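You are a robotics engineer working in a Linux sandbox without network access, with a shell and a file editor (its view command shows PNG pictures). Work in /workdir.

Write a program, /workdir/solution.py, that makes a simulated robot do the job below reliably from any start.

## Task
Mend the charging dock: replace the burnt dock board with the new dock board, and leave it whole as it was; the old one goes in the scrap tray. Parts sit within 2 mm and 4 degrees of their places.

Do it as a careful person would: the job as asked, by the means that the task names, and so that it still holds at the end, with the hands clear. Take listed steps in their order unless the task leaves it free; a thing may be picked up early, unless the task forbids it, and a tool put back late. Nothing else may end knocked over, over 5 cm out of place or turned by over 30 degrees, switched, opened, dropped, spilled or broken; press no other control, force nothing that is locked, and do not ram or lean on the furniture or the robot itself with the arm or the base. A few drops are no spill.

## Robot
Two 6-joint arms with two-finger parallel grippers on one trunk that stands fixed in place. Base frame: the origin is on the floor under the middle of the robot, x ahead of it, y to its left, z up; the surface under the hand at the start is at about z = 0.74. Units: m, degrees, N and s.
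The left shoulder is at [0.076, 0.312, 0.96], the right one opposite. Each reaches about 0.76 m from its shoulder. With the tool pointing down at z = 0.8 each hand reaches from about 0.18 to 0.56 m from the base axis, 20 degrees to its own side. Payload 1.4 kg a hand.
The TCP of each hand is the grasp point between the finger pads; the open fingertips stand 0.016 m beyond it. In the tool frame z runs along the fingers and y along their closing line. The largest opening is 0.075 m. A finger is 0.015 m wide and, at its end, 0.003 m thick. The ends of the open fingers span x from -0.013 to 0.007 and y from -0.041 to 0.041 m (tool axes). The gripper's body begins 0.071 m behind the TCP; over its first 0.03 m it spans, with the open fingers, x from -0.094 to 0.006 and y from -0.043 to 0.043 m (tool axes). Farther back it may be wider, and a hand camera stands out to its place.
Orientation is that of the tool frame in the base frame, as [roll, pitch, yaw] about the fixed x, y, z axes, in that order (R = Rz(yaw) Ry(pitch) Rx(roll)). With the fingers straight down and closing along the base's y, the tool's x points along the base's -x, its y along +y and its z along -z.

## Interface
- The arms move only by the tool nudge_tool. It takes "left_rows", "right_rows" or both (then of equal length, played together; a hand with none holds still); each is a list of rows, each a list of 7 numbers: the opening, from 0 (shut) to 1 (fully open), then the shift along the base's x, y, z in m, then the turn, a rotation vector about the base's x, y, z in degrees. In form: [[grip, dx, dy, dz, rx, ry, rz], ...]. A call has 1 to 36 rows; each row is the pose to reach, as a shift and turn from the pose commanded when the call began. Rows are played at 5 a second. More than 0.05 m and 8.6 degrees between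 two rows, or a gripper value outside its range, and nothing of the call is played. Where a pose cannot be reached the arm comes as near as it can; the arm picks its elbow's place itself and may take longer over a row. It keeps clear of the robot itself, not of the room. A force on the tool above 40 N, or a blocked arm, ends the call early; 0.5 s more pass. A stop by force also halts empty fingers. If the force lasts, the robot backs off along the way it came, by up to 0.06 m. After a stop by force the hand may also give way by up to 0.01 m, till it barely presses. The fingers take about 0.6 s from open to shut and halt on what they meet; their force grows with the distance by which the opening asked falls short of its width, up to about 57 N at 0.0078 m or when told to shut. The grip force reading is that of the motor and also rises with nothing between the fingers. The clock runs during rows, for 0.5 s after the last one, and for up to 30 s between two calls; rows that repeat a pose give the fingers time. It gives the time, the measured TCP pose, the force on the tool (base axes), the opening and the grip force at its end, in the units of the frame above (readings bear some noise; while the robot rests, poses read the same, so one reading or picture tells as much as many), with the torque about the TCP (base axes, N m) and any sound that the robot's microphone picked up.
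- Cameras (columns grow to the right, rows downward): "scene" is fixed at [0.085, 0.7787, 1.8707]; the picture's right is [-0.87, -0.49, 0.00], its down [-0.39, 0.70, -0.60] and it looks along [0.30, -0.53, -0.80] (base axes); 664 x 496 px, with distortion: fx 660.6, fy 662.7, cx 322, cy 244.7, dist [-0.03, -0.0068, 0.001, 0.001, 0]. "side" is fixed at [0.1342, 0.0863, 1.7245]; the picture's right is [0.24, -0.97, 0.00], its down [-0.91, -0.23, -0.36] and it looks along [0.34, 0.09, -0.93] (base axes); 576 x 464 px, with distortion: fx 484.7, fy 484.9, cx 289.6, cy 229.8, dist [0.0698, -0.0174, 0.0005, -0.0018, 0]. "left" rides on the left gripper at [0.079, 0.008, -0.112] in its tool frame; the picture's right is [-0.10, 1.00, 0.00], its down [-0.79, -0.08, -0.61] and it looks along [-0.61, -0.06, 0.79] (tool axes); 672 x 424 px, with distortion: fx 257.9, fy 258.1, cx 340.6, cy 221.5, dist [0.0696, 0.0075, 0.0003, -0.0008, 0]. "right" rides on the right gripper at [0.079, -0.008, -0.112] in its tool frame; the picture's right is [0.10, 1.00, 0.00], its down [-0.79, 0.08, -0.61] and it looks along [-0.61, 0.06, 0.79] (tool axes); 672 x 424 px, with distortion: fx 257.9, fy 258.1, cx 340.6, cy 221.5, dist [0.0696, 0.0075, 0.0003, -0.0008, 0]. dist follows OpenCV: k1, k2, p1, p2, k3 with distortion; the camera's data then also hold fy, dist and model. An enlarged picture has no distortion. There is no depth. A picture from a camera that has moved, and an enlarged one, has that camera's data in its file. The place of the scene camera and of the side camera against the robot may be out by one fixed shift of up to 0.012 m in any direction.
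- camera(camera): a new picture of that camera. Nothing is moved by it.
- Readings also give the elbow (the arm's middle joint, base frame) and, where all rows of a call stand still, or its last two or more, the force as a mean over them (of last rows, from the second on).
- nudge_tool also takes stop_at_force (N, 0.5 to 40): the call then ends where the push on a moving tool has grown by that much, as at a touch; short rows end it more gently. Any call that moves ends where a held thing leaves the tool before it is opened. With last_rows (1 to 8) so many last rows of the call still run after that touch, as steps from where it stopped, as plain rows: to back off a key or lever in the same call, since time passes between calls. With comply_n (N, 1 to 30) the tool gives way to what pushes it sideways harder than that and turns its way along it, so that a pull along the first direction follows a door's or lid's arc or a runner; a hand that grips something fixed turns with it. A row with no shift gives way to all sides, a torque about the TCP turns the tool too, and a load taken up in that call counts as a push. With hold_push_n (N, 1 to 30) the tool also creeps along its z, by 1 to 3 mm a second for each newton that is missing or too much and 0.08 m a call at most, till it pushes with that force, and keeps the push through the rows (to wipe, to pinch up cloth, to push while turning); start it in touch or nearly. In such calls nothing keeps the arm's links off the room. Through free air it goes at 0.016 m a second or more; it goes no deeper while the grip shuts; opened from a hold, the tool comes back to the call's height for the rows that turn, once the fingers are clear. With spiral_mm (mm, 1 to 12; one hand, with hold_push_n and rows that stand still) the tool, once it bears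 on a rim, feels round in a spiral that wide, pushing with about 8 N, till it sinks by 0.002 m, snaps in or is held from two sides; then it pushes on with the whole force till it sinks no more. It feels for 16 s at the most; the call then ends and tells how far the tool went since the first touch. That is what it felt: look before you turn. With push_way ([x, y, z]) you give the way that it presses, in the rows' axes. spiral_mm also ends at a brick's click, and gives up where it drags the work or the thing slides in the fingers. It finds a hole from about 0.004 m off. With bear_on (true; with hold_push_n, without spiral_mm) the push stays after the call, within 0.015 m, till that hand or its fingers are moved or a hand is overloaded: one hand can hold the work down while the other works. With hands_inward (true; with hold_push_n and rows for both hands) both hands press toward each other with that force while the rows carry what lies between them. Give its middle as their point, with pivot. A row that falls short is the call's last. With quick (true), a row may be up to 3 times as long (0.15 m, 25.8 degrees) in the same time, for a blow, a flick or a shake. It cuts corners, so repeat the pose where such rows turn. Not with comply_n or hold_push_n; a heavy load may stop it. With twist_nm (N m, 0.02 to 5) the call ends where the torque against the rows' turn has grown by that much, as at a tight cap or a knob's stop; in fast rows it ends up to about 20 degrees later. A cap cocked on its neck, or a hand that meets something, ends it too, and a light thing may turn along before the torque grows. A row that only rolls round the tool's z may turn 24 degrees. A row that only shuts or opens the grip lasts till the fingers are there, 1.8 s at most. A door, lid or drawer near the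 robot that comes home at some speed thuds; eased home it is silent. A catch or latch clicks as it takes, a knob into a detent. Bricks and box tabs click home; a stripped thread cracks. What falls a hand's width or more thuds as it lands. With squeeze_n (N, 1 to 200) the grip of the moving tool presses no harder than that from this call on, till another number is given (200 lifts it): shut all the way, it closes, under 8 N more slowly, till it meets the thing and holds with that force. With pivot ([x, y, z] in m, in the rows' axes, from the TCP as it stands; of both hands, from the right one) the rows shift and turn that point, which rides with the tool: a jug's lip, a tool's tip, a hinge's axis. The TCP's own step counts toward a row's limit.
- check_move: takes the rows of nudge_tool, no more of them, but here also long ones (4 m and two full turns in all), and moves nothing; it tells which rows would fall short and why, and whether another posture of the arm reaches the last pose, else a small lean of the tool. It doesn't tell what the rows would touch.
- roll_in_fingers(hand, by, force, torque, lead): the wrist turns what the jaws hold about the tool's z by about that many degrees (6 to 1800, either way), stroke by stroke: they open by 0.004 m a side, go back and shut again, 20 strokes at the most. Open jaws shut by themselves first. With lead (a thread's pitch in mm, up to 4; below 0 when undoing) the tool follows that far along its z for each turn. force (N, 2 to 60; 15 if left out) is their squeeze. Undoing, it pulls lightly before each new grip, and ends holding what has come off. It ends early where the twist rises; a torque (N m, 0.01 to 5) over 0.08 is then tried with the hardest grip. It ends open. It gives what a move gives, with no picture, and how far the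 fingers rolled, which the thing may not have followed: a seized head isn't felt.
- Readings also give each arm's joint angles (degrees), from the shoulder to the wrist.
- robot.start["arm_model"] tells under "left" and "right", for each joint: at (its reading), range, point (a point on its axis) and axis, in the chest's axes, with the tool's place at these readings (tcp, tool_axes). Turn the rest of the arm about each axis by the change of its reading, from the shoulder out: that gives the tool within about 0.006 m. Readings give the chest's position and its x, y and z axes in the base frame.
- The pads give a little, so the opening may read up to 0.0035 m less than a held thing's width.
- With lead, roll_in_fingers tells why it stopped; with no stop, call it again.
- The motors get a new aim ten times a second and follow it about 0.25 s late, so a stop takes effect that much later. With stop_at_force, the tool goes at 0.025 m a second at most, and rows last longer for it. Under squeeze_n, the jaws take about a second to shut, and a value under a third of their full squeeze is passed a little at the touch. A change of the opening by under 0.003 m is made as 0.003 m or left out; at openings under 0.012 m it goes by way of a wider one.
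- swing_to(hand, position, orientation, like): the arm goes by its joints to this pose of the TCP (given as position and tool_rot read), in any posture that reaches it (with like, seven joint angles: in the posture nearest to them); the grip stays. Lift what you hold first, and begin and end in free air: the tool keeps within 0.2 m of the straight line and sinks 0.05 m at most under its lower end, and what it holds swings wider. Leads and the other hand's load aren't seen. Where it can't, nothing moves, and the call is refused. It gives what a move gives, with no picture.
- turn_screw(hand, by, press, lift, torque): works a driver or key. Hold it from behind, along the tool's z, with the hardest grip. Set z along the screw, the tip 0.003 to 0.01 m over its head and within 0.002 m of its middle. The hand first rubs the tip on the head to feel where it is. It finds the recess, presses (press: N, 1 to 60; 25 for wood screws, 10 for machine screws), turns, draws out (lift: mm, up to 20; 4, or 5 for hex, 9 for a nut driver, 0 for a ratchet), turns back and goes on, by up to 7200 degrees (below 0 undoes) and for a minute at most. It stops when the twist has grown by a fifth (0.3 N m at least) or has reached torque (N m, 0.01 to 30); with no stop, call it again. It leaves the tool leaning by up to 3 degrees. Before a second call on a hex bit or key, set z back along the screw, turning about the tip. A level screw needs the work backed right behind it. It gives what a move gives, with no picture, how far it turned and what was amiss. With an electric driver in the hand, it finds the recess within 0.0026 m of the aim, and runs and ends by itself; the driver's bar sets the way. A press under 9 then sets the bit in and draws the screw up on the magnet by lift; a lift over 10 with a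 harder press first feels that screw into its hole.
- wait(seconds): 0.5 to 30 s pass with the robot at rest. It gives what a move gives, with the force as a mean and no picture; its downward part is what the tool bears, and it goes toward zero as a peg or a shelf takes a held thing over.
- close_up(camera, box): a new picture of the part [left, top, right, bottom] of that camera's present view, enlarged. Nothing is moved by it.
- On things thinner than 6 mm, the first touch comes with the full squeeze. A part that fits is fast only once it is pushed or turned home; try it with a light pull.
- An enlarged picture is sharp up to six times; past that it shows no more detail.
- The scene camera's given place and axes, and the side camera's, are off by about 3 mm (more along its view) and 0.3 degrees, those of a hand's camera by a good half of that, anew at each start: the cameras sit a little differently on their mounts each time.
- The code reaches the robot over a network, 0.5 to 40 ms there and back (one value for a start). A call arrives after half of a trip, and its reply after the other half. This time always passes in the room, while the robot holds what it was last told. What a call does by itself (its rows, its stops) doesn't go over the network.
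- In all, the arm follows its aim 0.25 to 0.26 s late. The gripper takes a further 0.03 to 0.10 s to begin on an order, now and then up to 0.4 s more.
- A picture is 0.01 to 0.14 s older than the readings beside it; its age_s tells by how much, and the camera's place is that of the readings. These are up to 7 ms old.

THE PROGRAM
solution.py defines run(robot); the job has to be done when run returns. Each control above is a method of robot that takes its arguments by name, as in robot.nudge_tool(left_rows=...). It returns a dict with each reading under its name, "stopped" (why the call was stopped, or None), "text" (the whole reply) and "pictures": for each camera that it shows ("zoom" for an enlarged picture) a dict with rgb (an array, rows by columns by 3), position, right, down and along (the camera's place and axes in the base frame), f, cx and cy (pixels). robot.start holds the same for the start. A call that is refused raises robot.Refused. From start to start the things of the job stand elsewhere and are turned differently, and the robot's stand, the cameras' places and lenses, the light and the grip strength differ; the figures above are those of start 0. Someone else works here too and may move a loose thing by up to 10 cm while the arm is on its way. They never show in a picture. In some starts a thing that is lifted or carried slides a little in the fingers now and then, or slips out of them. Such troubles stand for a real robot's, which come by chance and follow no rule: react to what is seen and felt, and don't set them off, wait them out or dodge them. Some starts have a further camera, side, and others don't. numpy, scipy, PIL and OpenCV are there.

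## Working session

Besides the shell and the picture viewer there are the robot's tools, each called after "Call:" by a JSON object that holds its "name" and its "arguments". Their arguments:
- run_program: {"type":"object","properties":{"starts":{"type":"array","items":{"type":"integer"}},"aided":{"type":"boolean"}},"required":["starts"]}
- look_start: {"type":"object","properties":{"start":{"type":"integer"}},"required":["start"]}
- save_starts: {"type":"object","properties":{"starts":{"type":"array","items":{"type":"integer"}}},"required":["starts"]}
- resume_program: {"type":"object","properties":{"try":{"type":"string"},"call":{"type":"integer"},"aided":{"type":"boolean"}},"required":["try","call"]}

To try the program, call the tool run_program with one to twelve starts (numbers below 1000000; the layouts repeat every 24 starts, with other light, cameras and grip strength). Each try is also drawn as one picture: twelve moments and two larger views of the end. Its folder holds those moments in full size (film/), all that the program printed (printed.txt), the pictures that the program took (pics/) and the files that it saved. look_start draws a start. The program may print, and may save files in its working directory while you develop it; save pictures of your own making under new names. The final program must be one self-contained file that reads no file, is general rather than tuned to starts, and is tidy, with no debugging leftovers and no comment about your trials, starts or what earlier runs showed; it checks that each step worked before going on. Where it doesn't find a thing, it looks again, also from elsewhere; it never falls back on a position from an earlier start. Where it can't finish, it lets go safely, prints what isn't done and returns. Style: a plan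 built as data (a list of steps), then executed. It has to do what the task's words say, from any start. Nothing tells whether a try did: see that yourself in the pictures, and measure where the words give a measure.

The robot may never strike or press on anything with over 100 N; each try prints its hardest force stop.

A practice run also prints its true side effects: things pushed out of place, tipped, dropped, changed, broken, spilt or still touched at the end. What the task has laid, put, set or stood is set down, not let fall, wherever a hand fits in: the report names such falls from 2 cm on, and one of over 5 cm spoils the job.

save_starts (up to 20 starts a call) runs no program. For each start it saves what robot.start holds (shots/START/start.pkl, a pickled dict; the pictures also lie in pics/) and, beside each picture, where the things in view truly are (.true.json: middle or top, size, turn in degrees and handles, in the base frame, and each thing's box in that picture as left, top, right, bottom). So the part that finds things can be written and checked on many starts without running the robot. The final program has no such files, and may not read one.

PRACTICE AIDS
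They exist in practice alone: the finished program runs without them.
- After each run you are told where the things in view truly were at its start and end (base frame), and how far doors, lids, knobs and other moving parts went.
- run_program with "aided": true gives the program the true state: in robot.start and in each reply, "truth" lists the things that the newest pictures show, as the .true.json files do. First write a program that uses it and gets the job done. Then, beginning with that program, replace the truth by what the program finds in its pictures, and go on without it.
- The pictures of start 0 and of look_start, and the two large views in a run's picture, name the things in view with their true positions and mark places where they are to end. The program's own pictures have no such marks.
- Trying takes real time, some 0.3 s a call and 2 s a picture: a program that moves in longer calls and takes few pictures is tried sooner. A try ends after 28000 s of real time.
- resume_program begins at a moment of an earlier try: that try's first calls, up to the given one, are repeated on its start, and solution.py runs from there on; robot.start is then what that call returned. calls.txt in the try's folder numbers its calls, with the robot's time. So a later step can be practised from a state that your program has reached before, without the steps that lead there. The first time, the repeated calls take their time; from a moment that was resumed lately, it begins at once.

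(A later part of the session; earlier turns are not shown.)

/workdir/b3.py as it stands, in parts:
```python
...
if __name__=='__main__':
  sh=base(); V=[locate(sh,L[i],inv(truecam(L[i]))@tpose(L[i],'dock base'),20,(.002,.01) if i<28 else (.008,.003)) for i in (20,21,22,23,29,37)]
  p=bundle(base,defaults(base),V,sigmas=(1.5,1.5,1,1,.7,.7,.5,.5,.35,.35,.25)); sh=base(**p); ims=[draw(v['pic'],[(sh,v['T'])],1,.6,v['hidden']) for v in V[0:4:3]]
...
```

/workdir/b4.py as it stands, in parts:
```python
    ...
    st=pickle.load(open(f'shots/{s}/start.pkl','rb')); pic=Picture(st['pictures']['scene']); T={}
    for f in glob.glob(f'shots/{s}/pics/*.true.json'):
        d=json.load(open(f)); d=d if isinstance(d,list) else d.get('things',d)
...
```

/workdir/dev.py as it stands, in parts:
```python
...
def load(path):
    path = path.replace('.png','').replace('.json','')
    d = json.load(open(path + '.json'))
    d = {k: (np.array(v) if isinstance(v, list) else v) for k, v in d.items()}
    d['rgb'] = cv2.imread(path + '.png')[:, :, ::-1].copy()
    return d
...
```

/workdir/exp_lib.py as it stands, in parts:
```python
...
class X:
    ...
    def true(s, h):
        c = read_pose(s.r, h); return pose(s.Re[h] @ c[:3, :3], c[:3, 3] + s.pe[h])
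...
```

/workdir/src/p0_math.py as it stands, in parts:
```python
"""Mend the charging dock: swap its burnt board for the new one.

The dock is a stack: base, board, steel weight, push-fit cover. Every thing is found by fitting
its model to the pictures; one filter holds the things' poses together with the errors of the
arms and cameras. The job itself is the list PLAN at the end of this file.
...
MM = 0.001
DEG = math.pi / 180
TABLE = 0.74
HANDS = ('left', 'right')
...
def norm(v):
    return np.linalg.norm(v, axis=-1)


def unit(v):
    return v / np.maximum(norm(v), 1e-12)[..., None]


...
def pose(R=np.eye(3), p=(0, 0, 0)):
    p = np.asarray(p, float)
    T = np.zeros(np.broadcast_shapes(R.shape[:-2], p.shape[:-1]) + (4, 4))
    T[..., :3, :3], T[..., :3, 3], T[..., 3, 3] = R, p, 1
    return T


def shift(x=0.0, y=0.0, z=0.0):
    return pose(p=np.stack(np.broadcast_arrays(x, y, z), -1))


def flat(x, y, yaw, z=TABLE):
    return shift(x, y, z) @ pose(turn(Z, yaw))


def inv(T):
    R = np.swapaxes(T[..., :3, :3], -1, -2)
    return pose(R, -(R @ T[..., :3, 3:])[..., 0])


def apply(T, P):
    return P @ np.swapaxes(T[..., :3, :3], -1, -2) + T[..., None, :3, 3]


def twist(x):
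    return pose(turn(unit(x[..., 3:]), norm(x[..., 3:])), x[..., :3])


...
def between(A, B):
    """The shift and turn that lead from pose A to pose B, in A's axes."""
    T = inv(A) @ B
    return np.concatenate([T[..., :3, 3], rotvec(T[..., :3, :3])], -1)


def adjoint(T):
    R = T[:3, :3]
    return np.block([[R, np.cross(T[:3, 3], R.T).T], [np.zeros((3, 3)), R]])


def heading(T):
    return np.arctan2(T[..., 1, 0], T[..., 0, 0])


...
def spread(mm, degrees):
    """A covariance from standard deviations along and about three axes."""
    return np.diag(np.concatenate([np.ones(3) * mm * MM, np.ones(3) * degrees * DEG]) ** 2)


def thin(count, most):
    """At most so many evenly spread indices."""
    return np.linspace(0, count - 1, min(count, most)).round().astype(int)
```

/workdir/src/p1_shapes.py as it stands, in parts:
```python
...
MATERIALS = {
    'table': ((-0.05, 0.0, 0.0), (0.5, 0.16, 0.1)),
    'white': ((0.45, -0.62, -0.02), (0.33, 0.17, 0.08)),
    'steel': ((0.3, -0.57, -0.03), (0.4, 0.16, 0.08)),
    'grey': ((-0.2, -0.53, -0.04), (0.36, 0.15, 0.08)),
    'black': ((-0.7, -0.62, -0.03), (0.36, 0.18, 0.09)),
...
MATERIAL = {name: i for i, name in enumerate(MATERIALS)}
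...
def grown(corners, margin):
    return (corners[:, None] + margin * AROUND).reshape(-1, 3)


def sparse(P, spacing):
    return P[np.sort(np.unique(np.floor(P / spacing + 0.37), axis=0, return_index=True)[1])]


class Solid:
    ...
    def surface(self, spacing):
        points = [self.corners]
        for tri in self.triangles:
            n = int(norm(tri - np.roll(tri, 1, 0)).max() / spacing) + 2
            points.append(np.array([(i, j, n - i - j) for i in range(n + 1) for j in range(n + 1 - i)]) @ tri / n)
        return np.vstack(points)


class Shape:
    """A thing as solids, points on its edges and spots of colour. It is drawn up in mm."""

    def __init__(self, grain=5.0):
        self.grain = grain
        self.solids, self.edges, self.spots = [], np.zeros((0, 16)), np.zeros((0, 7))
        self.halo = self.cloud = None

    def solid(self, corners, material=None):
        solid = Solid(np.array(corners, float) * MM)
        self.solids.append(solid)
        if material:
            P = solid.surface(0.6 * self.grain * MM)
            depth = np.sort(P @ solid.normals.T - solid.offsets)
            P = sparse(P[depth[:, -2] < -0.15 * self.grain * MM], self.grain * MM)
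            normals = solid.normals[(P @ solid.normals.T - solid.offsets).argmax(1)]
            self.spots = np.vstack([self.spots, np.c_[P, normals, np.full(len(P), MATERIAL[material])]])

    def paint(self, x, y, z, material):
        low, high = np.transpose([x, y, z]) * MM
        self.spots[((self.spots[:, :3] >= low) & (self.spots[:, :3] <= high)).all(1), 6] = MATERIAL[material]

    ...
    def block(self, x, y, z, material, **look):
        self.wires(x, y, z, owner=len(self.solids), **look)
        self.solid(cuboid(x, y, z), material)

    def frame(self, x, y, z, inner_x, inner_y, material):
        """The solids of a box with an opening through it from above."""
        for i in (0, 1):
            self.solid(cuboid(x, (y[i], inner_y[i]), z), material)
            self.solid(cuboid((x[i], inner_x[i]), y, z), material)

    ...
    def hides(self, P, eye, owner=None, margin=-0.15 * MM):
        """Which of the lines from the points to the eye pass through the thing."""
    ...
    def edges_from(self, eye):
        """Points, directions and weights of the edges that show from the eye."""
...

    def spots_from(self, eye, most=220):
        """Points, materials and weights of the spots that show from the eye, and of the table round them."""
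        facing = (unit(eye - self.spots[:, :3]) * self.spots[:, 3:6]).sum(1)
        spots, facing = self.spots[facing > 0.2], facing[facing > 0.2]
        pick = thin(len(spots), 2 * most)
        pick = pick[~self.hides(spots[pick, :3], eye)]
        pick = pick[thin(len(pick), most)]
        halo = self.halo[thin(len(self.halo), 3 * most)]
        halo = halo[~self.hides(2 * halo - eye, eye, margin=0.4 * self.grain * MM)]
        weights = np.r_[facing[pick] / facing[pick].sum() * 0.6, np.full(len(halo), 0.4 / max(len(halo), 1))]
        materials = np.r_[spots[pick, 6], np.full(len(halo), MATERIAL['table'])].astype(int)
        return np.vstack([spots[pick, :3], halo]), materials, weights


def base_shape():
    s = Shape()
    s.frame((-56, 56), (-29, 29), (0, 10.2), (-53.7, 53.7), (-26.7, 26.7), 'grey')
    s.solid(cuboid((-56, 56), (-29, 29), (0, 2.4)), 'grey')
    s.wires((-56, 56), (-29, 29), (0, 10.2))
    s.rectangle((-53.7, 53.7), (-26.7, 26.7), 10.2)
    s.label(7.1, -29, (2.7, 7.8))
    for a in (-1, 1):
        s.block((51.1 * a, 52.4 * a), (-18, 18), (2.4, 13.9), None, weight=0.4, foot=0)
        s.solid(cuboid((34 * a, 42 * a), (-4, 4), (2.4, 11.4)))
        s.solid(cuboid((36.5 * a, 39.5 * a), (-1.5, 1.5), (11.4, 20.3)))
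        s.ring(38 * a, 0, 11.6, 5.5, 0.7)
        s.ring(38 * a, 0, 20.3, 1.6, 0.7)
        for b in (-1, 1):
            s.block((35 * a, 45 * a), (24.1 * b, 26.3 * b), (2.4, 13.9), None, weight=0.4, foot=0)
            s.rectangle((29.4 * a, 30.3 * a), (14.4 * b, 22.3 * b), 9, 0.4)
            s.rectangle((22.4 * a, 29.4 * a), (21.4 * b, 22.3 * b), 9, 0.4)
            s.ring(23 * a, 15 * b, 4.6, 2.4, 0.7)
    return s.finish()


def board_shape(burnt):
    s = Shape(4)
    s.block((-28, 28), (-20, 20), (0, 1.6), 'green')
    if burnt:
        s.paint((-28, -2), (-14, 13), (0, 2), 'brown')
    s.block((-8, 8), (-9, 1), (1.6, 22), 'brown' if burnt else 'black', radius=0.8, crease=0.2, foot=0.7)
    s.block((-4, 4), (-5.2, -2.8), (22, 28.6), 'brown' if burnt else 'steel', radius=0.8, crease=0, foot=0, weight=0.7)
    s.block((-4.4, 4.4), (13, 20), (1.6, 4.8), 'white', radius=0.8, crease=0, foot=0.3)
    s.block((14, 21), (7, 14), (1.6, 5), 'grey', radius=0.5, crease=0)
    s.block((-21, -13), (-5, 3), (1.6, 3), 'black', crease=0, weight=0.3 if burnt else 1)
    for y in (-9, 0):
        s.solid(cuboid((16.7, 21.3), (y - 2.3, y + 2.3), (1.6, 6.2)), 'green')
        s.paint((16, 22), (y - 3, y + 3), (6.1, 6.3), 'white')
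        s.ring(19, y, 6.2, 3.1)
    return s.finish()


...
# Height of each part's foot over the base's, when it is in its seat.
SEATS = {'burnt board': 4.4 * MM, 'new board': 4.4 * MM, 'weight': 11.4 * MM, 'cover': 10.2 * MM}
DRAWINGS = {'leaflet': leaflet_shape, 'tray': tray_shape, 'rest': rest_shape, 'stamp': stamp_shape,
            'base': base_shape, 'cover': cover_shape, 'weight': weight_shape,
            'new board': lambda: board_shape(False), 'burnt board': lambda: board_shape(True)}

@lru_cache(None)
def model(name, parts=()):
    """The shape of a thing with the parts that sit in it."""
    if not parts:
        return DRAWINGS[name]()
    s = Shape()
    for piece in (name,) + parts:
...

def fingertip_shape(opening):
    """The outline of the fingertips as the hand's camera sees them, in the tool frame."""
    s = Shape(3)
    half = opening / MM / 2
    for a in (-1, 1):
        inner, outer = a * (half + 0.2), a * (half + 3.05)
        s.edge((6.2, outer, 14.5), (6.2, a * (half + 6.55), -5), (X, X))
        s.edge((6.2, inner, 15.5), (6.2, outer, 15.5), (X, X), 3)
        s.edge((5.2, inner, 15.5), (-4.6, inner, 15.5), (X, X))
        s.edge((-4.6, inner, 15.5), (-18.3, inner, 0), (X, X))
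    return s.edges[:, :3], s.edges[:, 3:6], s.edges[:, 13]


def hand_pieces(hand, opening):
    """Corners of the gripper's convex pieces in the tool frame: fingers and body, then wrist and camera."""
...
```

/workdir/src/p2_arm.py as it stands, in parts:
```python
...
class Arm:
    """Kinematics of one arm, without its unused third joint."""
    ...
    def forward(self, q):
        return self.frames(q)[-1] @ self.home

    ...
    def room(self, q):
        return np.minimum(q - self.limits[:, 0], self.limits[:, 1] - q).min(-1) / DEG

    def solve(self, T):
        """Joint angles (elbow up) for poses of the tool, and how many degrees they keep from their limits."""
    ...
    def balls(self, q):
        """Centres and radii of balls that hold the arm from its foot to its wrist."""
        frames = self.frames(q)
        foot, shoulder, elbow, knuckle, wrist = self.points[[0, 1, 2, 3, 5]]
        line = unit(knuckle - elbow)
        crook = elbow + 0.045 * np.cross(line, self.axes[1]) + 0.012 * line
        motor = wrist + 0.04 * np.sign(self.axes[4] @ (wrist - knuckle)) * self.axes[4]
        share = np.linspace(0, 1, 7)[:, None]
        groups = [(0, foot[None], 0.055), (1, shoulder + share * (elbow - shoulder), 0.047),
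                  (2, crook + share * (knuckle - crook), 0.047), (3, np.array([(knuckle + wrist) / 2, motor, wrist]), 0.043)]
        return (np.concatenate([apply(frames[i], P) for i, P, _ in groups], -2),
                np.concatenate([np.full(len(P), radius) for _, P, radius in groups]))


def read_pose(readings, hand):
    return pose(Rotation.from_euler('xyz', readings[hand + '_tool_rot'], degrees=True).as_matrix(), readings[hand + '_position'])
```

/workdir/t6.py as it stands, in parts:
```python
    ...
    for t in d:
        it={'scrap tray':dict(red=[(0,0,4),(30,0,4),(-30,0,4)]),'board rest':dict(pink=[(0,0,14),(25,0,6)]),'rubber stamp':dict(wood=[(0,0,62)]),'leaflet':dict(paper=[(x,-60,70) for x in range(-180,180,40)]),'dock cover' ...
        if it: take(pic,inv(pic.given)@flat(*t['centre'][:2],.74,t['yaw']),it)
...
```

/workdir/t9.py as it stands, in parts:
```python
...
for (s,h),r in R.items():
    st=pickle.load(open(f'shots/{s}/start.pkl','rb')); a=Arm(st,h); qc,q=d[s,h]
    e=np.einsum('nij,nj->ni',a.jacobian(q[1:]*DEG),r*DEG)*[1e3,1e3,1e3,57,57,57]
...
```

```bash
cd /workdir && python3 - <<'EOF'
import re
s=open('src/p1_shapes.py').read()
a=s.index("    def spots_from(self, eye, most=220):"); b=s.index("def base_shape():")
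s=s[:a]+'''    def spots_from(self, eye):
        """Points, materials and apparent areas of the spots that show from the eye."""
        facing = (unit(eye - self.spots[:, :3]) * self.spots[:, 3:6]).sum(1)
        keep = facing > 0.2
        keep[keep] = ~self.hides(self.spots[keep, :3], eye)
        return self.spots[keep, :3], self.spots[keep, 6].astype(int), facing[keep] * self.grain ** 2


'''+s[b:]
a=s.index("@lru_cache(None)\ndef model("); b=s.index("def fingertip_shape")
s=s[:a]+'''@lru_cache(None)
def model(name):
    return DRAWINGS[name]()


'''+s[b:]
s=s.replace('''    def __init__(self, grain=5.0):
        self.grain = grain
''','''    def __init__(self, grain=5.0, ground=('table',)):
        self.grain, self.ground = grain, tuple(MATERIAL[name] for name in ground)
''')
s=s.replace("    s = Shape(4)\n","    s = Shape(4, ('table', 'pink', 'red'))\n")
s=s.replace('''        self.halo = self.cloud = None
''','')
open('src/p1_shapes.py','w').write(s)
s=open('src/p2_arm.py').read()
s=s.replace('''        motor = wrist + 0.04 * np.sign(self.axes[4] @ (wrist - knuckle)) * self.axes[4]
''','''        motor = wrist + 0.05 * np.sign(self.axes[4] @ (knuckle - elbow)) * self.axes[4]
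''')
open('src/p2_arm.py','w').write(s)
s=open('src/p0_math.py').read()
a=s.index("def adjoint"); b=s.index("def heading")
s=s[:a]+s[b:]
open('src/p0_math.py','w').write(s)
EOF
cat > src/p3_vision.py <<'EOF'


# ---------------------------------------------------------------- finding things in pictures

TINT = np.array([[1 / 3, -1, -0.5], [1 / 3, 0, 1], [1 / 3, 1, -0.5]], np.float32)
Fit = namedtuple('Fit', 'pose info pull quality share colour')


class Picture:
    """A picture with its lens, its colours against the table's, and a mask of what is to be ignored."""

    def __init__(self, data, table=None):
        self.log = cv2.GaussianBlur(np.log(data['rgb'].astype(np.float32) + 15), (0, 0), 0.7)
        self.size = np.array(self.log.shape[1::-1])
        self.f = np.array([data['f'], data.get('fy', data['f'])], float)
        self.centre = np.array([data['cx'], data['cy']], float)
        self.lens = np.array(data.get('dist', np.zeros(5)), float)
        self.mask = np.zeros(self.log.shape[:2], np.uint8)
        self.mask[[0, -1]] = self.mask[:, [0, -1]] = 1
        tint = self.log @ TINT
        some = tint[::3, ::3].reshape(-1, 3)
        self.table = np.array((4.65, 0.64, 0.03) if table is None else table)
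        for width in ((9, 0.3, 0.18), (0.6, 0.15, 0.08)):
            near = some[(np.abs(some - self.table) < width).all(1)]
            if len(near) > 0.06 * len(some):
                self.table = np.median(near, 0)
        self.tint = tint - self.table.astype(np.float32)
        self.maps = {}

    def project(self, P):
        x = P[..., :2] / np.maximum(P[..., 2:], 0.005)
        if self.lens.any():
            k1, k2, p1, p2, k3 = self.lens
            x = np.clip(x, -4, 4)
            a, b = x[..., 0], x[..., 1]
            r = np.minimum(a * a + b * b, 3.0)
            gain = 1 + r * (k1 + r * (k2 + r * k3))
            x = np.stack([a * gain + 2 * p1 * a * b + p2 * (r + 2 * a * a), b * gain + p1 * (r + 2 * b * b) + 2 * p2 * a * b], -1)
        return x * self.f + self.centre

    def pixels(self, uv):
        u, v = np.moveaxis(np.clip(uv + 0.5, 0, self.size - 1).astype(int), -1, 0)
        return v, u

    def ignore(self, corners):
        """Mask a convex body, given in the camera's frame."""
        corners = corners[corners[:, 2] > 0.005]
        if len(corners) > 2:
            outline = cv2.convexHull(np.clip(self.project(corners), -9000, 9000).round().astype(np.int32))
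            cv2.fillConvexPoly(self.mask, outline, 1)

    def likeness(self, materials):
        """For each pixel, from 0 to 1, how well it fits one of the materials."""
        if materials not in self.maps:
            looks = [np.array(list(MATERIALS.values())[i], np.float32) for i in materials]
            off = np.min([np.square((self.tint - mean) / width) @ np.ones(3, np.float32) for mean, width in looks], 0)
            self.maps[materials] = 1 / (1 + np.square(off / 5))
        return self.maps[materials]

    def colour_score(self, spots, T):
        """From 0 to 1, how well the colours fit a thing at each of these poses in the camera's frame."""
        P, materials, areas, halo, ground = spots
        bare = self.likeness(ground)
        v, u = self.pixels(self.project(apply(T, P)))
        value = 0.4 * (1 - bare[v, u])
        for material in np.unique(materials):
            own = materials == material
            value[..., own] += 0.6 * self.likeness((material,))[v[..., own], u[..., own]]
        inside = np.where(self.mask[v, u], 0.45, value) @ areas / max(areas.sum(), 1e-9)
        v, u = self.pixels(self.project(apply(T, halo)))
        return inside * (np.where(self.mask[v, u], 0.65, bare[v, u]).sum(-1) + 4.5) / (len(halo) + 5)

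    def steps_near(self, uv, normal, sigma):
        """For each point, the offset along its normal of the likeliest step in colour, and that step's strength."""
        reach = int(np.clip(2.5 * sigma, 3, 40)) + 2
        s = np.arange(-reach, reach + 0.1, 0.5)
        along = normal[:, ::-1] * (1, -1)
        grid = uv[:, None, None] + s[:, None, None] * normal[:, None, None] + np.array([[-1.7], [0], [1.7]]) * along[:, None, None]
        profile = cv2.remap(self.log, grid.reshape(len(uv), -1, 2).astype(np.float32), None, cv2.INTER_LINEAR,
                            borderMode=cv2.BORDER_REPLICATE).reshape(len(uv), len(s), 3, 3).sum(2)
        step = norm(profile[:, 3:] - profile[:, :-3]) / 4.5
        s = s[2:-3] + 0.25
        before, peak, after = step[:, :-2], step[:, 1:-1], step[:, 2:]
        strength = np.where((peak >= before) & (peak > after), peak ** 2 / (peak ** 2 + 0.05 ** 2), 0)
        best = (strength * (0.7 + np.minimum(peak, 0.3)) * np.exp(-0.5 * (s / sigma) ** 2)).argmax(1)
        before, peak, after, strength = (a[np.arange(len(uv)), best] for a in (before, peak, after, strength))
        return s[best] + np.clip(0.25 * (before - after) / np.minimum(before - 2 * peak + after, -1e-6), -0.25, 0.25), strength

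    def match(self, edges, T, guess, info, sigmas):
        """Draw the pose T to the picture's edges, within ever fewer mm, while a prior holds it near the guess."""
        scale = self.f[0] / max(T[2, 3], 0.03) * MM
        for sigma in sigmas:
            Q = apply(T, edges[0])
            uv = self.project(Q)
            keep = (Q[:, 2] > 0.02) & (self.mask[self.pixels(uv)] == 0)
            if keep.sum() < 8:
                return Fit(T, np.zeros((6, 6)), np.zeros(6), 0.0, 0.0, 0.0)
            P, along, weight, Q, uv = (a[keep] for a in (*edges, Q, uv))
            slope = np.stack([self.project(Q + 1e-5 * T[:3, i]) - uv for i in range(3)], 2) / 1e-5
            normal = unit((slope @ along[..., None])[..., 0])[:, ::-1] * (1, -1)
            rate = (normal[:, None] @ slope)[:, 0]
            J = np.hstack([rate, np.cross(P, rate)])
            width = max(sigma * scale, 0.8)
            offset, strength = self.steps_near(uv, normal, width)
            away, x = between(guess, T), np.zeros(6)
            for _ in range(3):
                agree = weight * strength / (1 + ((offset - J @ x) / (0.7 * width)) ** 2) ** 2
                trust = agree / (12 * ((0.1 * scale) ** 2 + 0.25 ** 2))
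                H = J.T @ (trust[:, None] * J)
                x = np.linalg.solve(H + info, J.T @ (trust * offset) - info @ away)
            T = T @ twist(x)
        return Fit(T, H, info @ (away + x), agree.sum() / (weight.sum() + 3), weight.sum() / edges[2].sum(), 0.0)


class Figure:
    """A thing with the parts that sit in it, and other things that may hide it: (shape, pose in its frame) each."""

    def __init__(self, members, screens=()):
        self.members, self.screens = members, list(screens)
        self.corners = np.vstack([apply(T, shape.corners) for shape, T in members])

    def showing(self, P, eye, own=None, margin=-0.15 * MM):
        keep = np.ones(len(P), bool)
        for i, (shape, T) in enumerate(self.members + self.screens):
            back = inv(T)
            Q, at = apply(back, P), apply(back, eye[None])[0]
            middle, line = (shape.low + shape.high) / 2, unit(at - Q)
            near = keep & (norm(np.cross(middle - Q, line)) < norm(shape.high - middle) + 0.01)
            if shape is not own and near.any():
                keep[near] = ~shape.hides(Q[near], at, margin=margin + (i >= len(self.members)) * MM)
        return keep

    def edges(self, eye):
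        found = []
        for shape, T in self.members:
            P, along, weight = shape.edges_from(apply(inv(T), eye[None])[0])
            keep = self.showing(apply(T, P), eye, shape)
            found.append((apply(T, P)[keep], along[keep] @ T[:3, :3].T, weight[keep]))
        return [np.concatenate(a) for a in zip(*found)]

    def spots(self, eye, most=200):
        found, halo = [], []
        for shape, T in self.members:
            P, materials, areas = shape.spots_from(apply(inv(T), eye[None])[0])
            keep = self.showing(apply(T, P), eye, shape)
            found.append((apply(T, P)[keep], materials[keep], areas[keep]))
            rim = apply(T, shape.halo)
            halo.append(rim[self.showing(2 * rim - eye, eye, margin=0.4 * shape.grain * MM)])
        found, halo = [np.concatenate(a) for a in zip(*found)], np.vstack(halo)
        return [a[thin(len(a), most)] for a in found] + [halo[thin(len(halo), most)], self.members[0][0].ground]


def eye_of(T):
    return inv(T)[:3, 3]


def colour_fit(picture, spots, guess, cov, count=300):
    """Poses near the guess whose colours fit well, the best one first, and its score."""
    random, root = np.random.default_rng(0), np.linalg.cholesky(cov)
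    mean, scatter = np.zeros(6), 1.3 * np.eye(6)
    for _ in range(6):
        z = mean + random.normal(size=(count, 6)) @ scatter.T
        z[0] = mean
        poses = guess @ twist(z @ root.T)
        scores = picture.colour_score(spots, poses)
        best = np.argsort(0.003 * (z ** 2).sum(1) - scores)[:count // 12]
        mean = z[best].mean(0)
        scatter = np.linalg.cholesky(0.8 * np.cov(z[best].T) + 0.2 * scatter @ scatter.T)
    return poses[best], scores[best[0]]


def locate(picture, figure, guess, cov):
    """The pose in the camera's frame that fits the picture best, given a guess and its covariance."""
    cov = cov + spread(0.3, 0.3)
    info, root = np.linalg.inv(cov), np.linalg.cholesky(cov)
    starts = guess @ twist(np.random.default_rng(0).normal(size=(9, 6)) @ root.T)
    doubt = np.sqrt(np.mean(norm(apply(starts, figure.corners) - apply(guess, figure.corners)) ** 2))
    starts[0] = guess
    if doubt > 4 * MM:
        starts[1:] = colour_fit(picture, figure.spots(eye_of(guess)), guess, cov)[0][:16:2]
    edges = figure.edges(eye_of(starts[1]))
    spots = figure.spots(eye_of(starts[1]))
    few = [a[thin(len(a), 220)] for a in edges]
    sigmas = (2.8, 2, 1.4, 1, 0.7, 0.5, 0.35)
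    tries = [picture.match(few, T, guess, info, sigmas[i % 3 + (doubt < 4 * MM):]) for i, T in enumerate(starts)]
    away = between(guess, np.array([fit.pose for fit in tries]))
    merit = np.array([fit.quality + 0.3 * picture.colour_score(spots, fit.pose) for fit in tries])
    T = tries[np.argmax(merit - 0.002 * ((away @ info) * away).sum(1))].pose
    fit = picture.match(figure.edges(eye_of(T)), T, guess, info, (0.7, 0.5, 0.35, 0.3, 0.3))
    return fit._replace(colour=float(picture.colour_score(spots, fit.pose)))


def sweep(picture, camera, figure, area, yaws, most=3):
    """The likeliest places, as (score, pose), of a thing that stands somewhere in this area of the table."""
    size = np.ptp(figure.corners, axis=0)
    step = max(size[:2].min() / 5, 0.008)
    x, y = (a.ravel() for a in np.meshgrid(*(np.arange(low, high, step) for low, high in area)))
    view = inv(camera)
    at = picture.pixels(picture.project(apply(view, np.c_[x, y, np.full(len(x), TABLE + size[2] / 3)])))
    busy = (picture.likeness(figure.members[0][0].ground) < 0.5) & (picture.mask == 0)
    keep = cv2.dilate(busy.astype(np.uint8), np.ones((5, 5), np.uint8))[at] > 0
    poses = flat(x[keep], y[keep], np.array(yaws)[:, None])
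    scores = np.zeros(poses.shape[:2])
    for i, yaw in enumerate(yaws):
        scores[i] = picture.colour_score(figure.spots(eye_of(view @ flat(x.mean(), y.mean(), yaw)), 50), view @ poses[i])
    poses, scores, found = poses.reshape(-1, 4, 4), scores.ravel(), []
    while len(found) < most and scores.max(initial=0) > 0.25:
        best = poses[scores.argmax()]
        scores[norm(poses[:, :3, 3] - best[:3, 3]) < 0.6 * size[0]] = 0
        cov = spread((0.6 * step / MM, 0.6 * step / MM, 0.1), (0.1, 0.1, 12))
        near, score = colour_fit(picture, figure.spots(eye_of(view @ best)), view @ best, cov, 150)
        found.append((score, camera @ near[0]))
    return sorted(found, key=lambda item: -item[0])
EOF
cat > src/p4_world.py <<'EOF'


# ---------------------------------------------------------------- what is believed about the world

LYING = spread((0, 0, 0.3), (0.25, 0.25, 0))


def given_pose(picture):
    axes = np.transpose([picture['right'], picture['down'], picture['along']])
    return pose(Rotation.from_matrix(axes).as_matrix(), picture['position'])


class World:
    """A Kalman filter over the arms' joint errors and the poses of cameras and things.

    Each camera and thing hangs on a parent: a hand, the dock's base, or None for the room.
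    """
    JOINT_ERROR = np.radians([1.0, 1.0, 1.5, 3.0, 3.0, 3.0])
    JOINT_DRIFT = np.radians([0.3, 0.3, 0.4, 1.0, 0.8, 0.8])
    JOINT_JITTER = np.radians([0.06, 0.05, 0.06, 0.12, 0.1, 0.1])

    def __init__(self, start):
        self.arms = {hand: Arm(start, hand) for hand in HANDS}
        self.cameras = [name for name in ('side', 'scene') + HANDS if name in start['pictures']]
        names = list(HANDS) + [name + ' camera' for name in self.cameras] + list(DRAWINGS)
        self.block = {name: slice(6 * i, 6 * i + 6) for i, name in enumerate(names)}
        self.P = np.zeros((6 * len(names),) * 2)
        self.value, self.parent, self.joints, self.opening = {}, {}, {}, {}
        self.read(start)
        for hand in HANDS:
            self.put(hand, None, np.zeros(6), np.diag(self.JOINT_ERROR ** 2))
        for name in self.cameras:
            T = given_pose(start['pictures'][name])
            if name in HANDS:
                self.put(name + ' camera', name, inv(read_pose(start, name)) @ T, spread(1.8, 0.25))
            else:
                self.put(name + ' camera', None, T, spread(7, 0.35))

    def read(self, readings):
        for hand, arm in self.arms.items():
            joints = arm.solve(read_pose(readings, hand))[0]
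            way = np.abs(joints - self.joints.get(hand, joints)).sum() / DEG
            self.loosen(hand, np.diag(self.JOINT_DRIFT ** 2 * min(way / 100, 1) + self.JOINT_JITTER ** 2 * min(way / 2, 1)))
            self.joints[hand], self.opening[hand] = joints, max(readings[hand + '_grip_width'], 0.0)

    def put(self, name, parent, value, cov):
        own = self.block[name]
        self.P[own] = self.P[:, own] = 0
        self.parent[name], self.value[name], self.P[own, own] = parent, value, cov

    def loosen(self, name, cov):
        self.P[self.block[name], self.block[name]] += cov

    def chain(self, name):
        return [name] + self.chain(self.parent[name]) if name else []

    def knows(self, name):
        return name is None or name in self.value and self.knows(self.parent[name])

    def things(self):
        return [name for name in DRAWINGS if self.knows(name)]

    def within(self, name):
        """The things that go along with this thing or hand, itself first if it is one."""
        found = [other for other in DRAWINGS if other in self.value and self.parent[other] == name]
        return [name] * (name in DRAWINGS) + [inner for other in found for inner in self.within(other)]

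    def at(self, name, varied=None, change=None):
        if name is None:
            return np.eye(4)
        x = change if name == varied else np.zeros(6)
        if name in HANDS:
            return self.arms[name].forward(self.joints[name] + self.value[name] + x)
        return self.at(self.parent[name], varied, change) @ self.value[name] @ twist(x)

    def relative(self, a, b):
        """The pose of b in a's frame, and how it changes with the filter's state."""
        T, J = inv(self.at(a)) @ self.at(b), np.zeros((6, len(self.P)))
        for name in set(self.chain(a)) ^ set(self.chain(b)):
            varied = inv(self.at(a, name, 1e-6 * np.eye(6))) @ self.at(b, name, 1e-6 * np.eye(6))
            J[:, self.block[name]] = between(T, varied).T / 1e-6
        return T, J

    def expect(self, a, b):
        T, J = self.relative(a, b)
        return T, J @ self.P @ J.T

    def measure(self, a, b, T, info, pull=np.zeros(6), floor=np.zeros((6, 6))):
        """Take in that b is at T in a's frame: `info` and `pull` give the measure's weight and slope, `floor` its least error."""
        soften = np.linalg.inv(np.eye(6) + info @ floor)
        info, pull, total = soften @ info, soften @ pull, np.zeros(len(self.P))
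        for attempt in range(4):
            now, J = self.relative(a, b)
            S = J @ self.P @ J.T
            solver = np.linalg.inv(np.eye(6) + info @ S)
            force = solver @ (pull - info @ (between(T, now) - J @ total))
            surprise = force @ S @ force
            if attempt == 0 and surprise > 25:
                self.loosen(b, np.diag((S @ force) ** 2) + spread(0.5, 0.5))
                continue
            change, total = self.P @ J.T @ force - total, self.P @ J.T @ force
            for name, value in self.value.items():
                x = change[self.block[name]]
                self.value[name] = value + x if name in HANDS else value @ twist(x)
        self.P -= self.P @ J.T @ solver @ info @ J @ self.P
        self.P = (self.P + self.P.T) / 2

    def hang(self, name, parent, cov):
        """Let the thing go along with another parent from now on."""
        T, J = self.relative(parent, name)
        change = np.eye(len(self.P))
        change[self.block[name]] = J
        self.P = change @ self.P @ change.T
        self.parent[name], self.value[name] = parent, T
        self.loosen(name, cov)

    def lay(self, name, height=TABLE):
        """Take in that the thing lies flat at this height."""
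        T = self.at(name)
        self.measure(None, name, flat(T[0, 3], T[1, 3], heading(T), height), np.linalg.pinv(LYING))

    def members(self, name):
        return [(model(part), np.eye(4) if part == name else self.value[part]) for part in self.within(name)]

    def figure(self, name):
        back, own = inv(self.at(name)), self.within(name)
        return Figure(self.members(name), [(model(other), back @ self.at(other)) for other in self.things() if other not in own])

    def mask_robot(self, picture, camera):
        view = inv(self.at(camera + ' camera'))
        for hand, arm in self.arms.items():
            tool, pieces = view @ self.at(hand), hand_pieces(hand, self.opening[hand])
            for piece in pieces[:7] if hand == camera else pieces:
                picture.ignore(apply(tool, grown(piece, 1.2 * MM if hand == camera else 10 * MM)))
            if hand != camera:
                centres, radii = arm.balls(self.joints[hand] + self.value[hand])
                for centre, radius in zip(apply(view, centres), radii):
                    picture.ignore(grown(centre[None], radius + 12 * MM))
EOF
cat > t10.py <<'EOF'
import pickle,time,glob,json,sys
for f in sorted(glob.glob('src/p[0-4]*.py')): exec(open(f).read())
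np.set_printoptions(precision=3,suppress=True,linewidth=200)
NAMES={'base':'dock base','new board':'new dock board','tray':'scrap tray','rest':'board rest','stamp':'rubber stamp','leaflet':'leaflet'}
ims=[]
for s in map(int,sys.argv[1:]):
  st=pickle.load(open(f'shots/{s}/start.pkl','rb')); w=World(st); truth={}
  for f in glob.glob(f'shots/{s}/pics/*.true.json'):
      d=json.load(open(f))
      for t in (d if isinstance(d,list) else d['things']): truth[t['name']]=t
  for p in ('burnt board','weight','cover'): w.put(p,'base',shift(z=SEATS[p]),spread(.5,.5))
  for cam in w.cameras:
    pic=Picture(st['pictures'][cam]); w.mask_robot(pic,cam); C=w.at(cam+' camera'); line=f'{s} {cam:5s}'; t0=time.time()
    im=st['pictures'][cam]['rgb'][:,:,::-1].copy(); im[pic.mask>0]=im[pic.mask>0]//2+np.array([0,0,60],np.uint8)
    for n in NAMES:
        fig=Figure(w.members(n))
        area,yaws=((.2,.8),(-.45,.55)),np.arange(16)*math.pi/8
        if n=='leaflet': area,yaws=((.65,.95),(-.4,.5)),np.radians([-110,-100,-90,-80,-70])
        out=sweep(pic,C,fig,area,yaws); t=truth.get(NAMES[n])
        line+=f' |{n[:4]}'
        for sc,T in out[:2]:
            e=norm(T[:2,3]-np.array(t['centre'][:2]))*1000 if t else -1
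            line+=f' {sc:.2f}'+('*' if 0<=e<(60 if cam in HANDS else 30) else ' ')
        if out:
            for p in pic.project(apply(inv(C)@out[0][1],fig.edges(eye_of(inv(C)@out[0][1]))[0]))[::3]: cv2.circle(im,tuple(p.round().astype(int)),0,(0,255,255),1)
    print(line,round(time.time()-t0,1)); ims.append(cv2.resize(im,(660,480)))
cv2.imwrite('v/a.png',np.vstack([np.hstack(ims[:2]),np.hstack(ims[2:4])]))
EOF
python3 t10.py 5 0 3 9
```

```text
5 side  |base 0.94* 0.56  |new  0.76* 0.51  |tray 0.98  0.69  |rest 0.87* 0.45  |stam 0.87* 0.45  |leaf 0.86  0.51  1.6
5 scene |base 0.55* 0.45  |new  0.55  0.54* |tray 0.85  0.75* |rest 0.42  0.35  |stam 0.42  0.42  |leaf 0.80  0.38  1.1
5 left  |base 0.56* 0.54  |new  0.49  0.47  |tray 0.83* 0.80* |rest 0.73* 0.45  |stam 0.85* 0.66* |leaf 0.47  0.9
5 right |base 0.42  0.38  |new  0.53  0.52* |tray 0.60  0.47* |rest 0.76* 0.39  |stam 0.88* 0.80* |leaf 0.9
0 side  |base 0.91* 0.51  |new  0.69* 0.62  |tray 0.81  0.52  |rest 0.97* 0.76* |stam 0.96* 0.47  |leaf 1.0
0 scene |base 0.81* 0.59  |new  0.49  0.44  |tray 0.88* 0.82  |rest 0.54  0.48  |stam 0.57  0.35  |leaf 0.84  0.40  1.2
0 left  |base 0.64* 0.55  |new  0.72* 0.45  |tray 0.86  0.81  |rest 0.59* 0.46  |stam 0.89* 0.81* |leaf 0.60  0.33  1.1
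0 right |base 0.47  0.32  |new  0.76* 0.47  |tray 0.79* 0.79* |rest 0.92* 0.65* |stam 0.82* 0.81* |leaf 0.49  0.32  1.0
3 side  |base 0.93* 0.52  |new  0.65* 0.63  |tray 0.96* 0.80  |rest 0.76* 0.63* |stam 0.97* 0.46  |leaf 0.7
3 scene |base 0.96* 0.52  |new  0.78* 0.51  |tray 0.96  0.82* |rest 0.79* 0.61* |stam 0.87* 0.75  |leaf 0.34  0.32  1.0
3 left  |base 0.52* 0.44  |new  0.58  0.47  |tray 0.67  0.62  |rest 0.69* 0.39  |stam 0.61* 0.43  |leaf 0.37  0.9
3 right |base 0.48  0.44  |new  0.50  0.47  |tray 0.44  0.41  |rest 0.35  0.33  |stam 0.53* 0.35  |leaf 0.8
9 side  |base 0.88* 0.54  |new  0.48  0.45  |tray 0.91* 0.74  |rest 0.48* 0.44  |stam 0.68* 0.41  |leaf 1.4
9 scene |base 0.81* 0.57  |new  0.80* 0.50  |tray 0.45  0.39  |rest 0.77* 0.73* |stam 0.89* 0.83  |leaf 0.51  0.45  1.2
9 left  |base 0.74* 0.51  |new  0.58  0.56  |tray 0.84  0.74* |rest 0.57* 0.49  |stam 0.97* 0.37  |leaf 0.58  0.49  1.1
9 right |base 0.49  0.38  |new  0.62  0.62  |tray 0.66  0.57* |rest 0.72* 0.65  |stam 0.88* 0.69  |leaf 0.7
```

View /workdir/v/a.png

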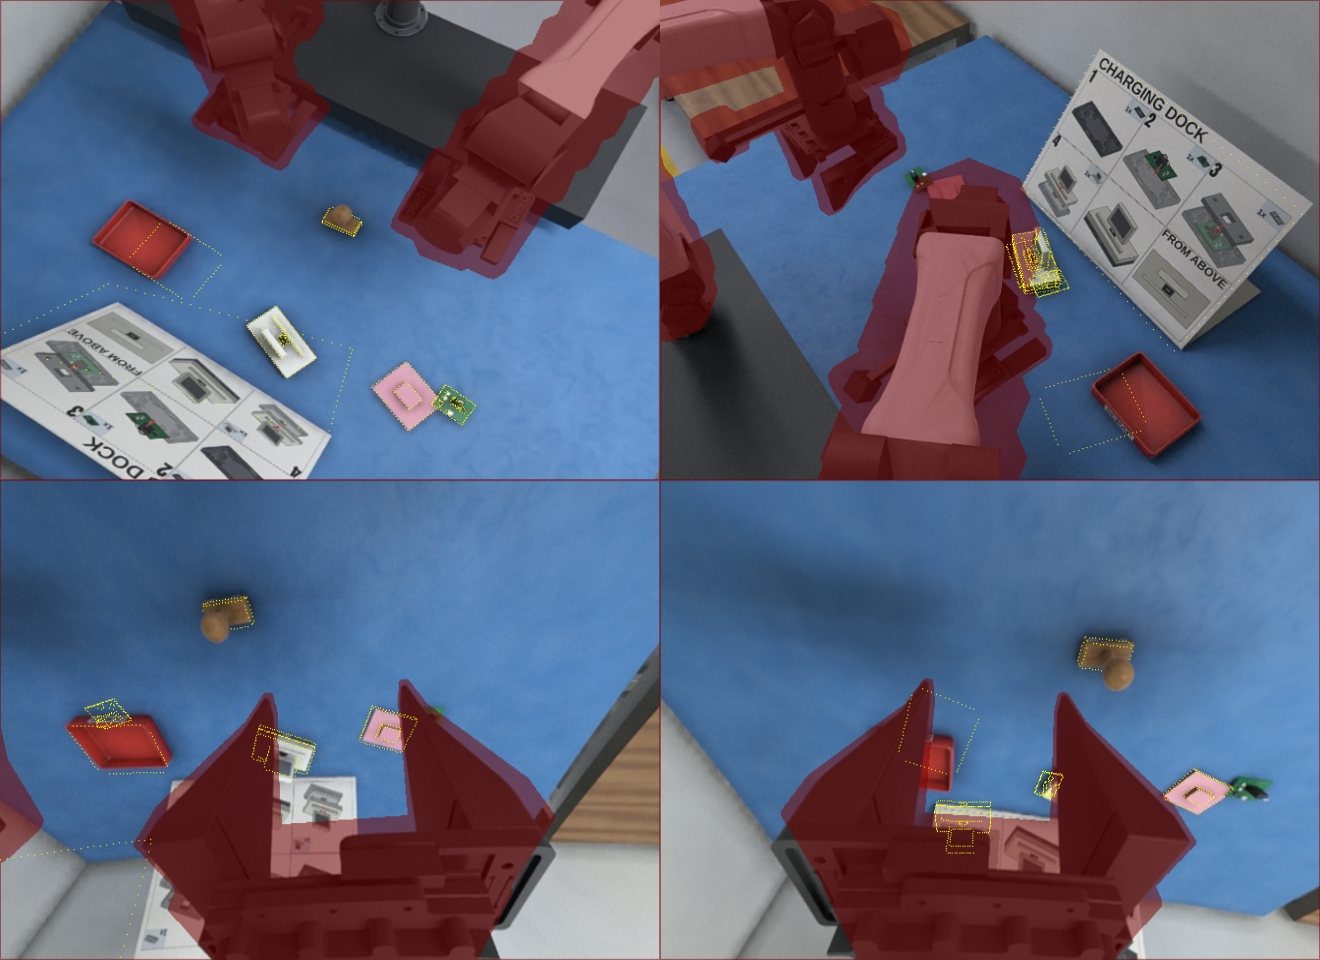

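```bash
cd /workdir && python3 - <<'EOF'
s=open('src/p1_shapes.py').read()
a=s.index("            P = solid.surface(0.6 * self.grain * MM)"); b=s.index("    def paint(")
s=s[:a]+'''            P = solid.surface(0.6 * self.grain * MM)
            depth = P @ solid.normals.T - solid.offsets
            spots = np.c_[P, solid.normals[depth.argmax(1)], np.full(len(P), MATERIAL[material])]
            self.spots = np.vstack([self.spots, sparse(spots[np.sort(depth)[:, -2] < -0.15 * self.grain * MM], self.grain * MM)])

'''+s[b:]
open('src/p1_shapes.py','w').write(s)
EOF
python3 t10.py 5 0 3 9 11 12 17 21 102 107 | grep -v -e left -e right
```

```text
5 side  |base 0.92* 0.55  |new  0.81* 0.36  |tray 0.94* 0.72* |rest 0.86* 0.41  |stam 0.81* 0.44  |leaf 0.86  0.48  2.7
5 scene |base 0.52* 0.44  |new  0.53* 0.42  |tray 0.87* 0.54  |rest 0.41  0.35  |stam 0.40  0.40  |leaf 0.80  0.38  1.5
0 side  |base 0.89* 0.47  |new  0.83* 0.53* |tray 0.46* 0.42  |rest 0.95* 0.74* |stam 0.86* 0.46  |leaf 1.3
0 scene |base 0.76* 0.59  |new  0.36  0.35  |tray 0.87* 0.80* |rest 0.50  0.44  |stam 0.55  0.37  |leaf 0.84  0.40  1.3
3 side  |base 0.91* 0.59  |new  0.83* 0.44* |tray 0.96* 0.42  |rest 0.75* 0.58* |stam 0.86* 0.43  |leaf 1.0
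3 scene |base 0.94* 0.42  |new  0.84* 0.39  |tray 0.90* 0.84* |rest 0.73* 0.50  |stam 0.78* 0.69  |leaf 0.34  0.32  1.2
9 side  |base 0.85* 0.51  |new  0.36  0.35  |tray 0.91* 0.85* |rest 0.38  0.38* |stam 0.64* 0.40  |leaf 1.4
9 scene |base 0.79* 0.54  |new  0.83* 0.38  |tray 0.37  0.33  |rest 0.74* 0.49  |stam 0.80* 0.75  |leaf 0.51  0.45  1.3
11 side  |base 0.80* 0.54  |new  0.76* 0.36  |tray 0.89* 0.71* |rest 0.93* 0.44  |stam 0.70* 0.66* |leaf 0.59  0.00  1.1
11 scene |base 0.85* 0.55  |new  0.60* 0.37  |tray 0.91* 0.74* |rest 0.91* 0.69* |stam 0.73* 0.65  |leaf 0.81  0.68  1.3
12 side  |base 0.53* 0.48  |new  0.43* 0.38  |tray 0.70* 0.60* |rest 0.39  0.39  |stam 0.77* 0.43  |leaf 1.3
12 scene |base 0.86* 0.54  |new  0.81* 0.39  |tray 0.38  0.27  |rest 0.84* 0.49  |stam 0.83* 0.78* |leaf 0.58  0.42  1.5
17 side  |base 0.94* 0.54  |new  0.42  0.36  |tray 0.30  0.28  |rest 0.42  0.41  |stam 0.87* 0.44  |leaf 1.3
17 scene |base 0.86* 0.49  |new  0.72* 0.40  |tray 0.68  0.63* |rest 0.83* 0.52  |stam 0.72* 0.64  |leaf 0.61* 0.54  1.8
21 side  |base 0.88* 0.63  |new  0.57* 0.39  |tray 0.88* 0.66* |rest 0.93* 0.79* |stam 0.41  0.38  |leaf 0.95  0.67  1.2
21 scene |base 0.94* 0.67  |new  0.85* 0.37  |tray 0.87* 0.54  |rest 0.98* 0.47  |stam 0.89* 0.54  |leaf 0.84  0.45  1.2
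102 side  |base 0.93* 0.45  |new  0.85* 0.38  |tray 0.83* 0.55* |rest 0.86* 0.52* |stam 0.87* 0.44  |leaf 1.1
102 scene |base 0.90* 0.53  |new  0.73* 0.39  |tray 0.36* 0.35  |rest 0.93* 0.50  |stam 0.78* 0.73  |leaf 0.55  0.39  1.3
107 side  |base 0.84* 0.60  |new  0.79* 0.36  |tray 0.39* 0.38  |rest 0.40  0.39  |stam 0.86* 0.42  |leaf 1.1
107 scene |base 0.91* 0.56  |new  0.88* 0.36  |tray 0.85* 0.58* |rest 0.96* 0.42  |stam 0.84* 0.72* |leaf 0.83  0.59  1.3
```

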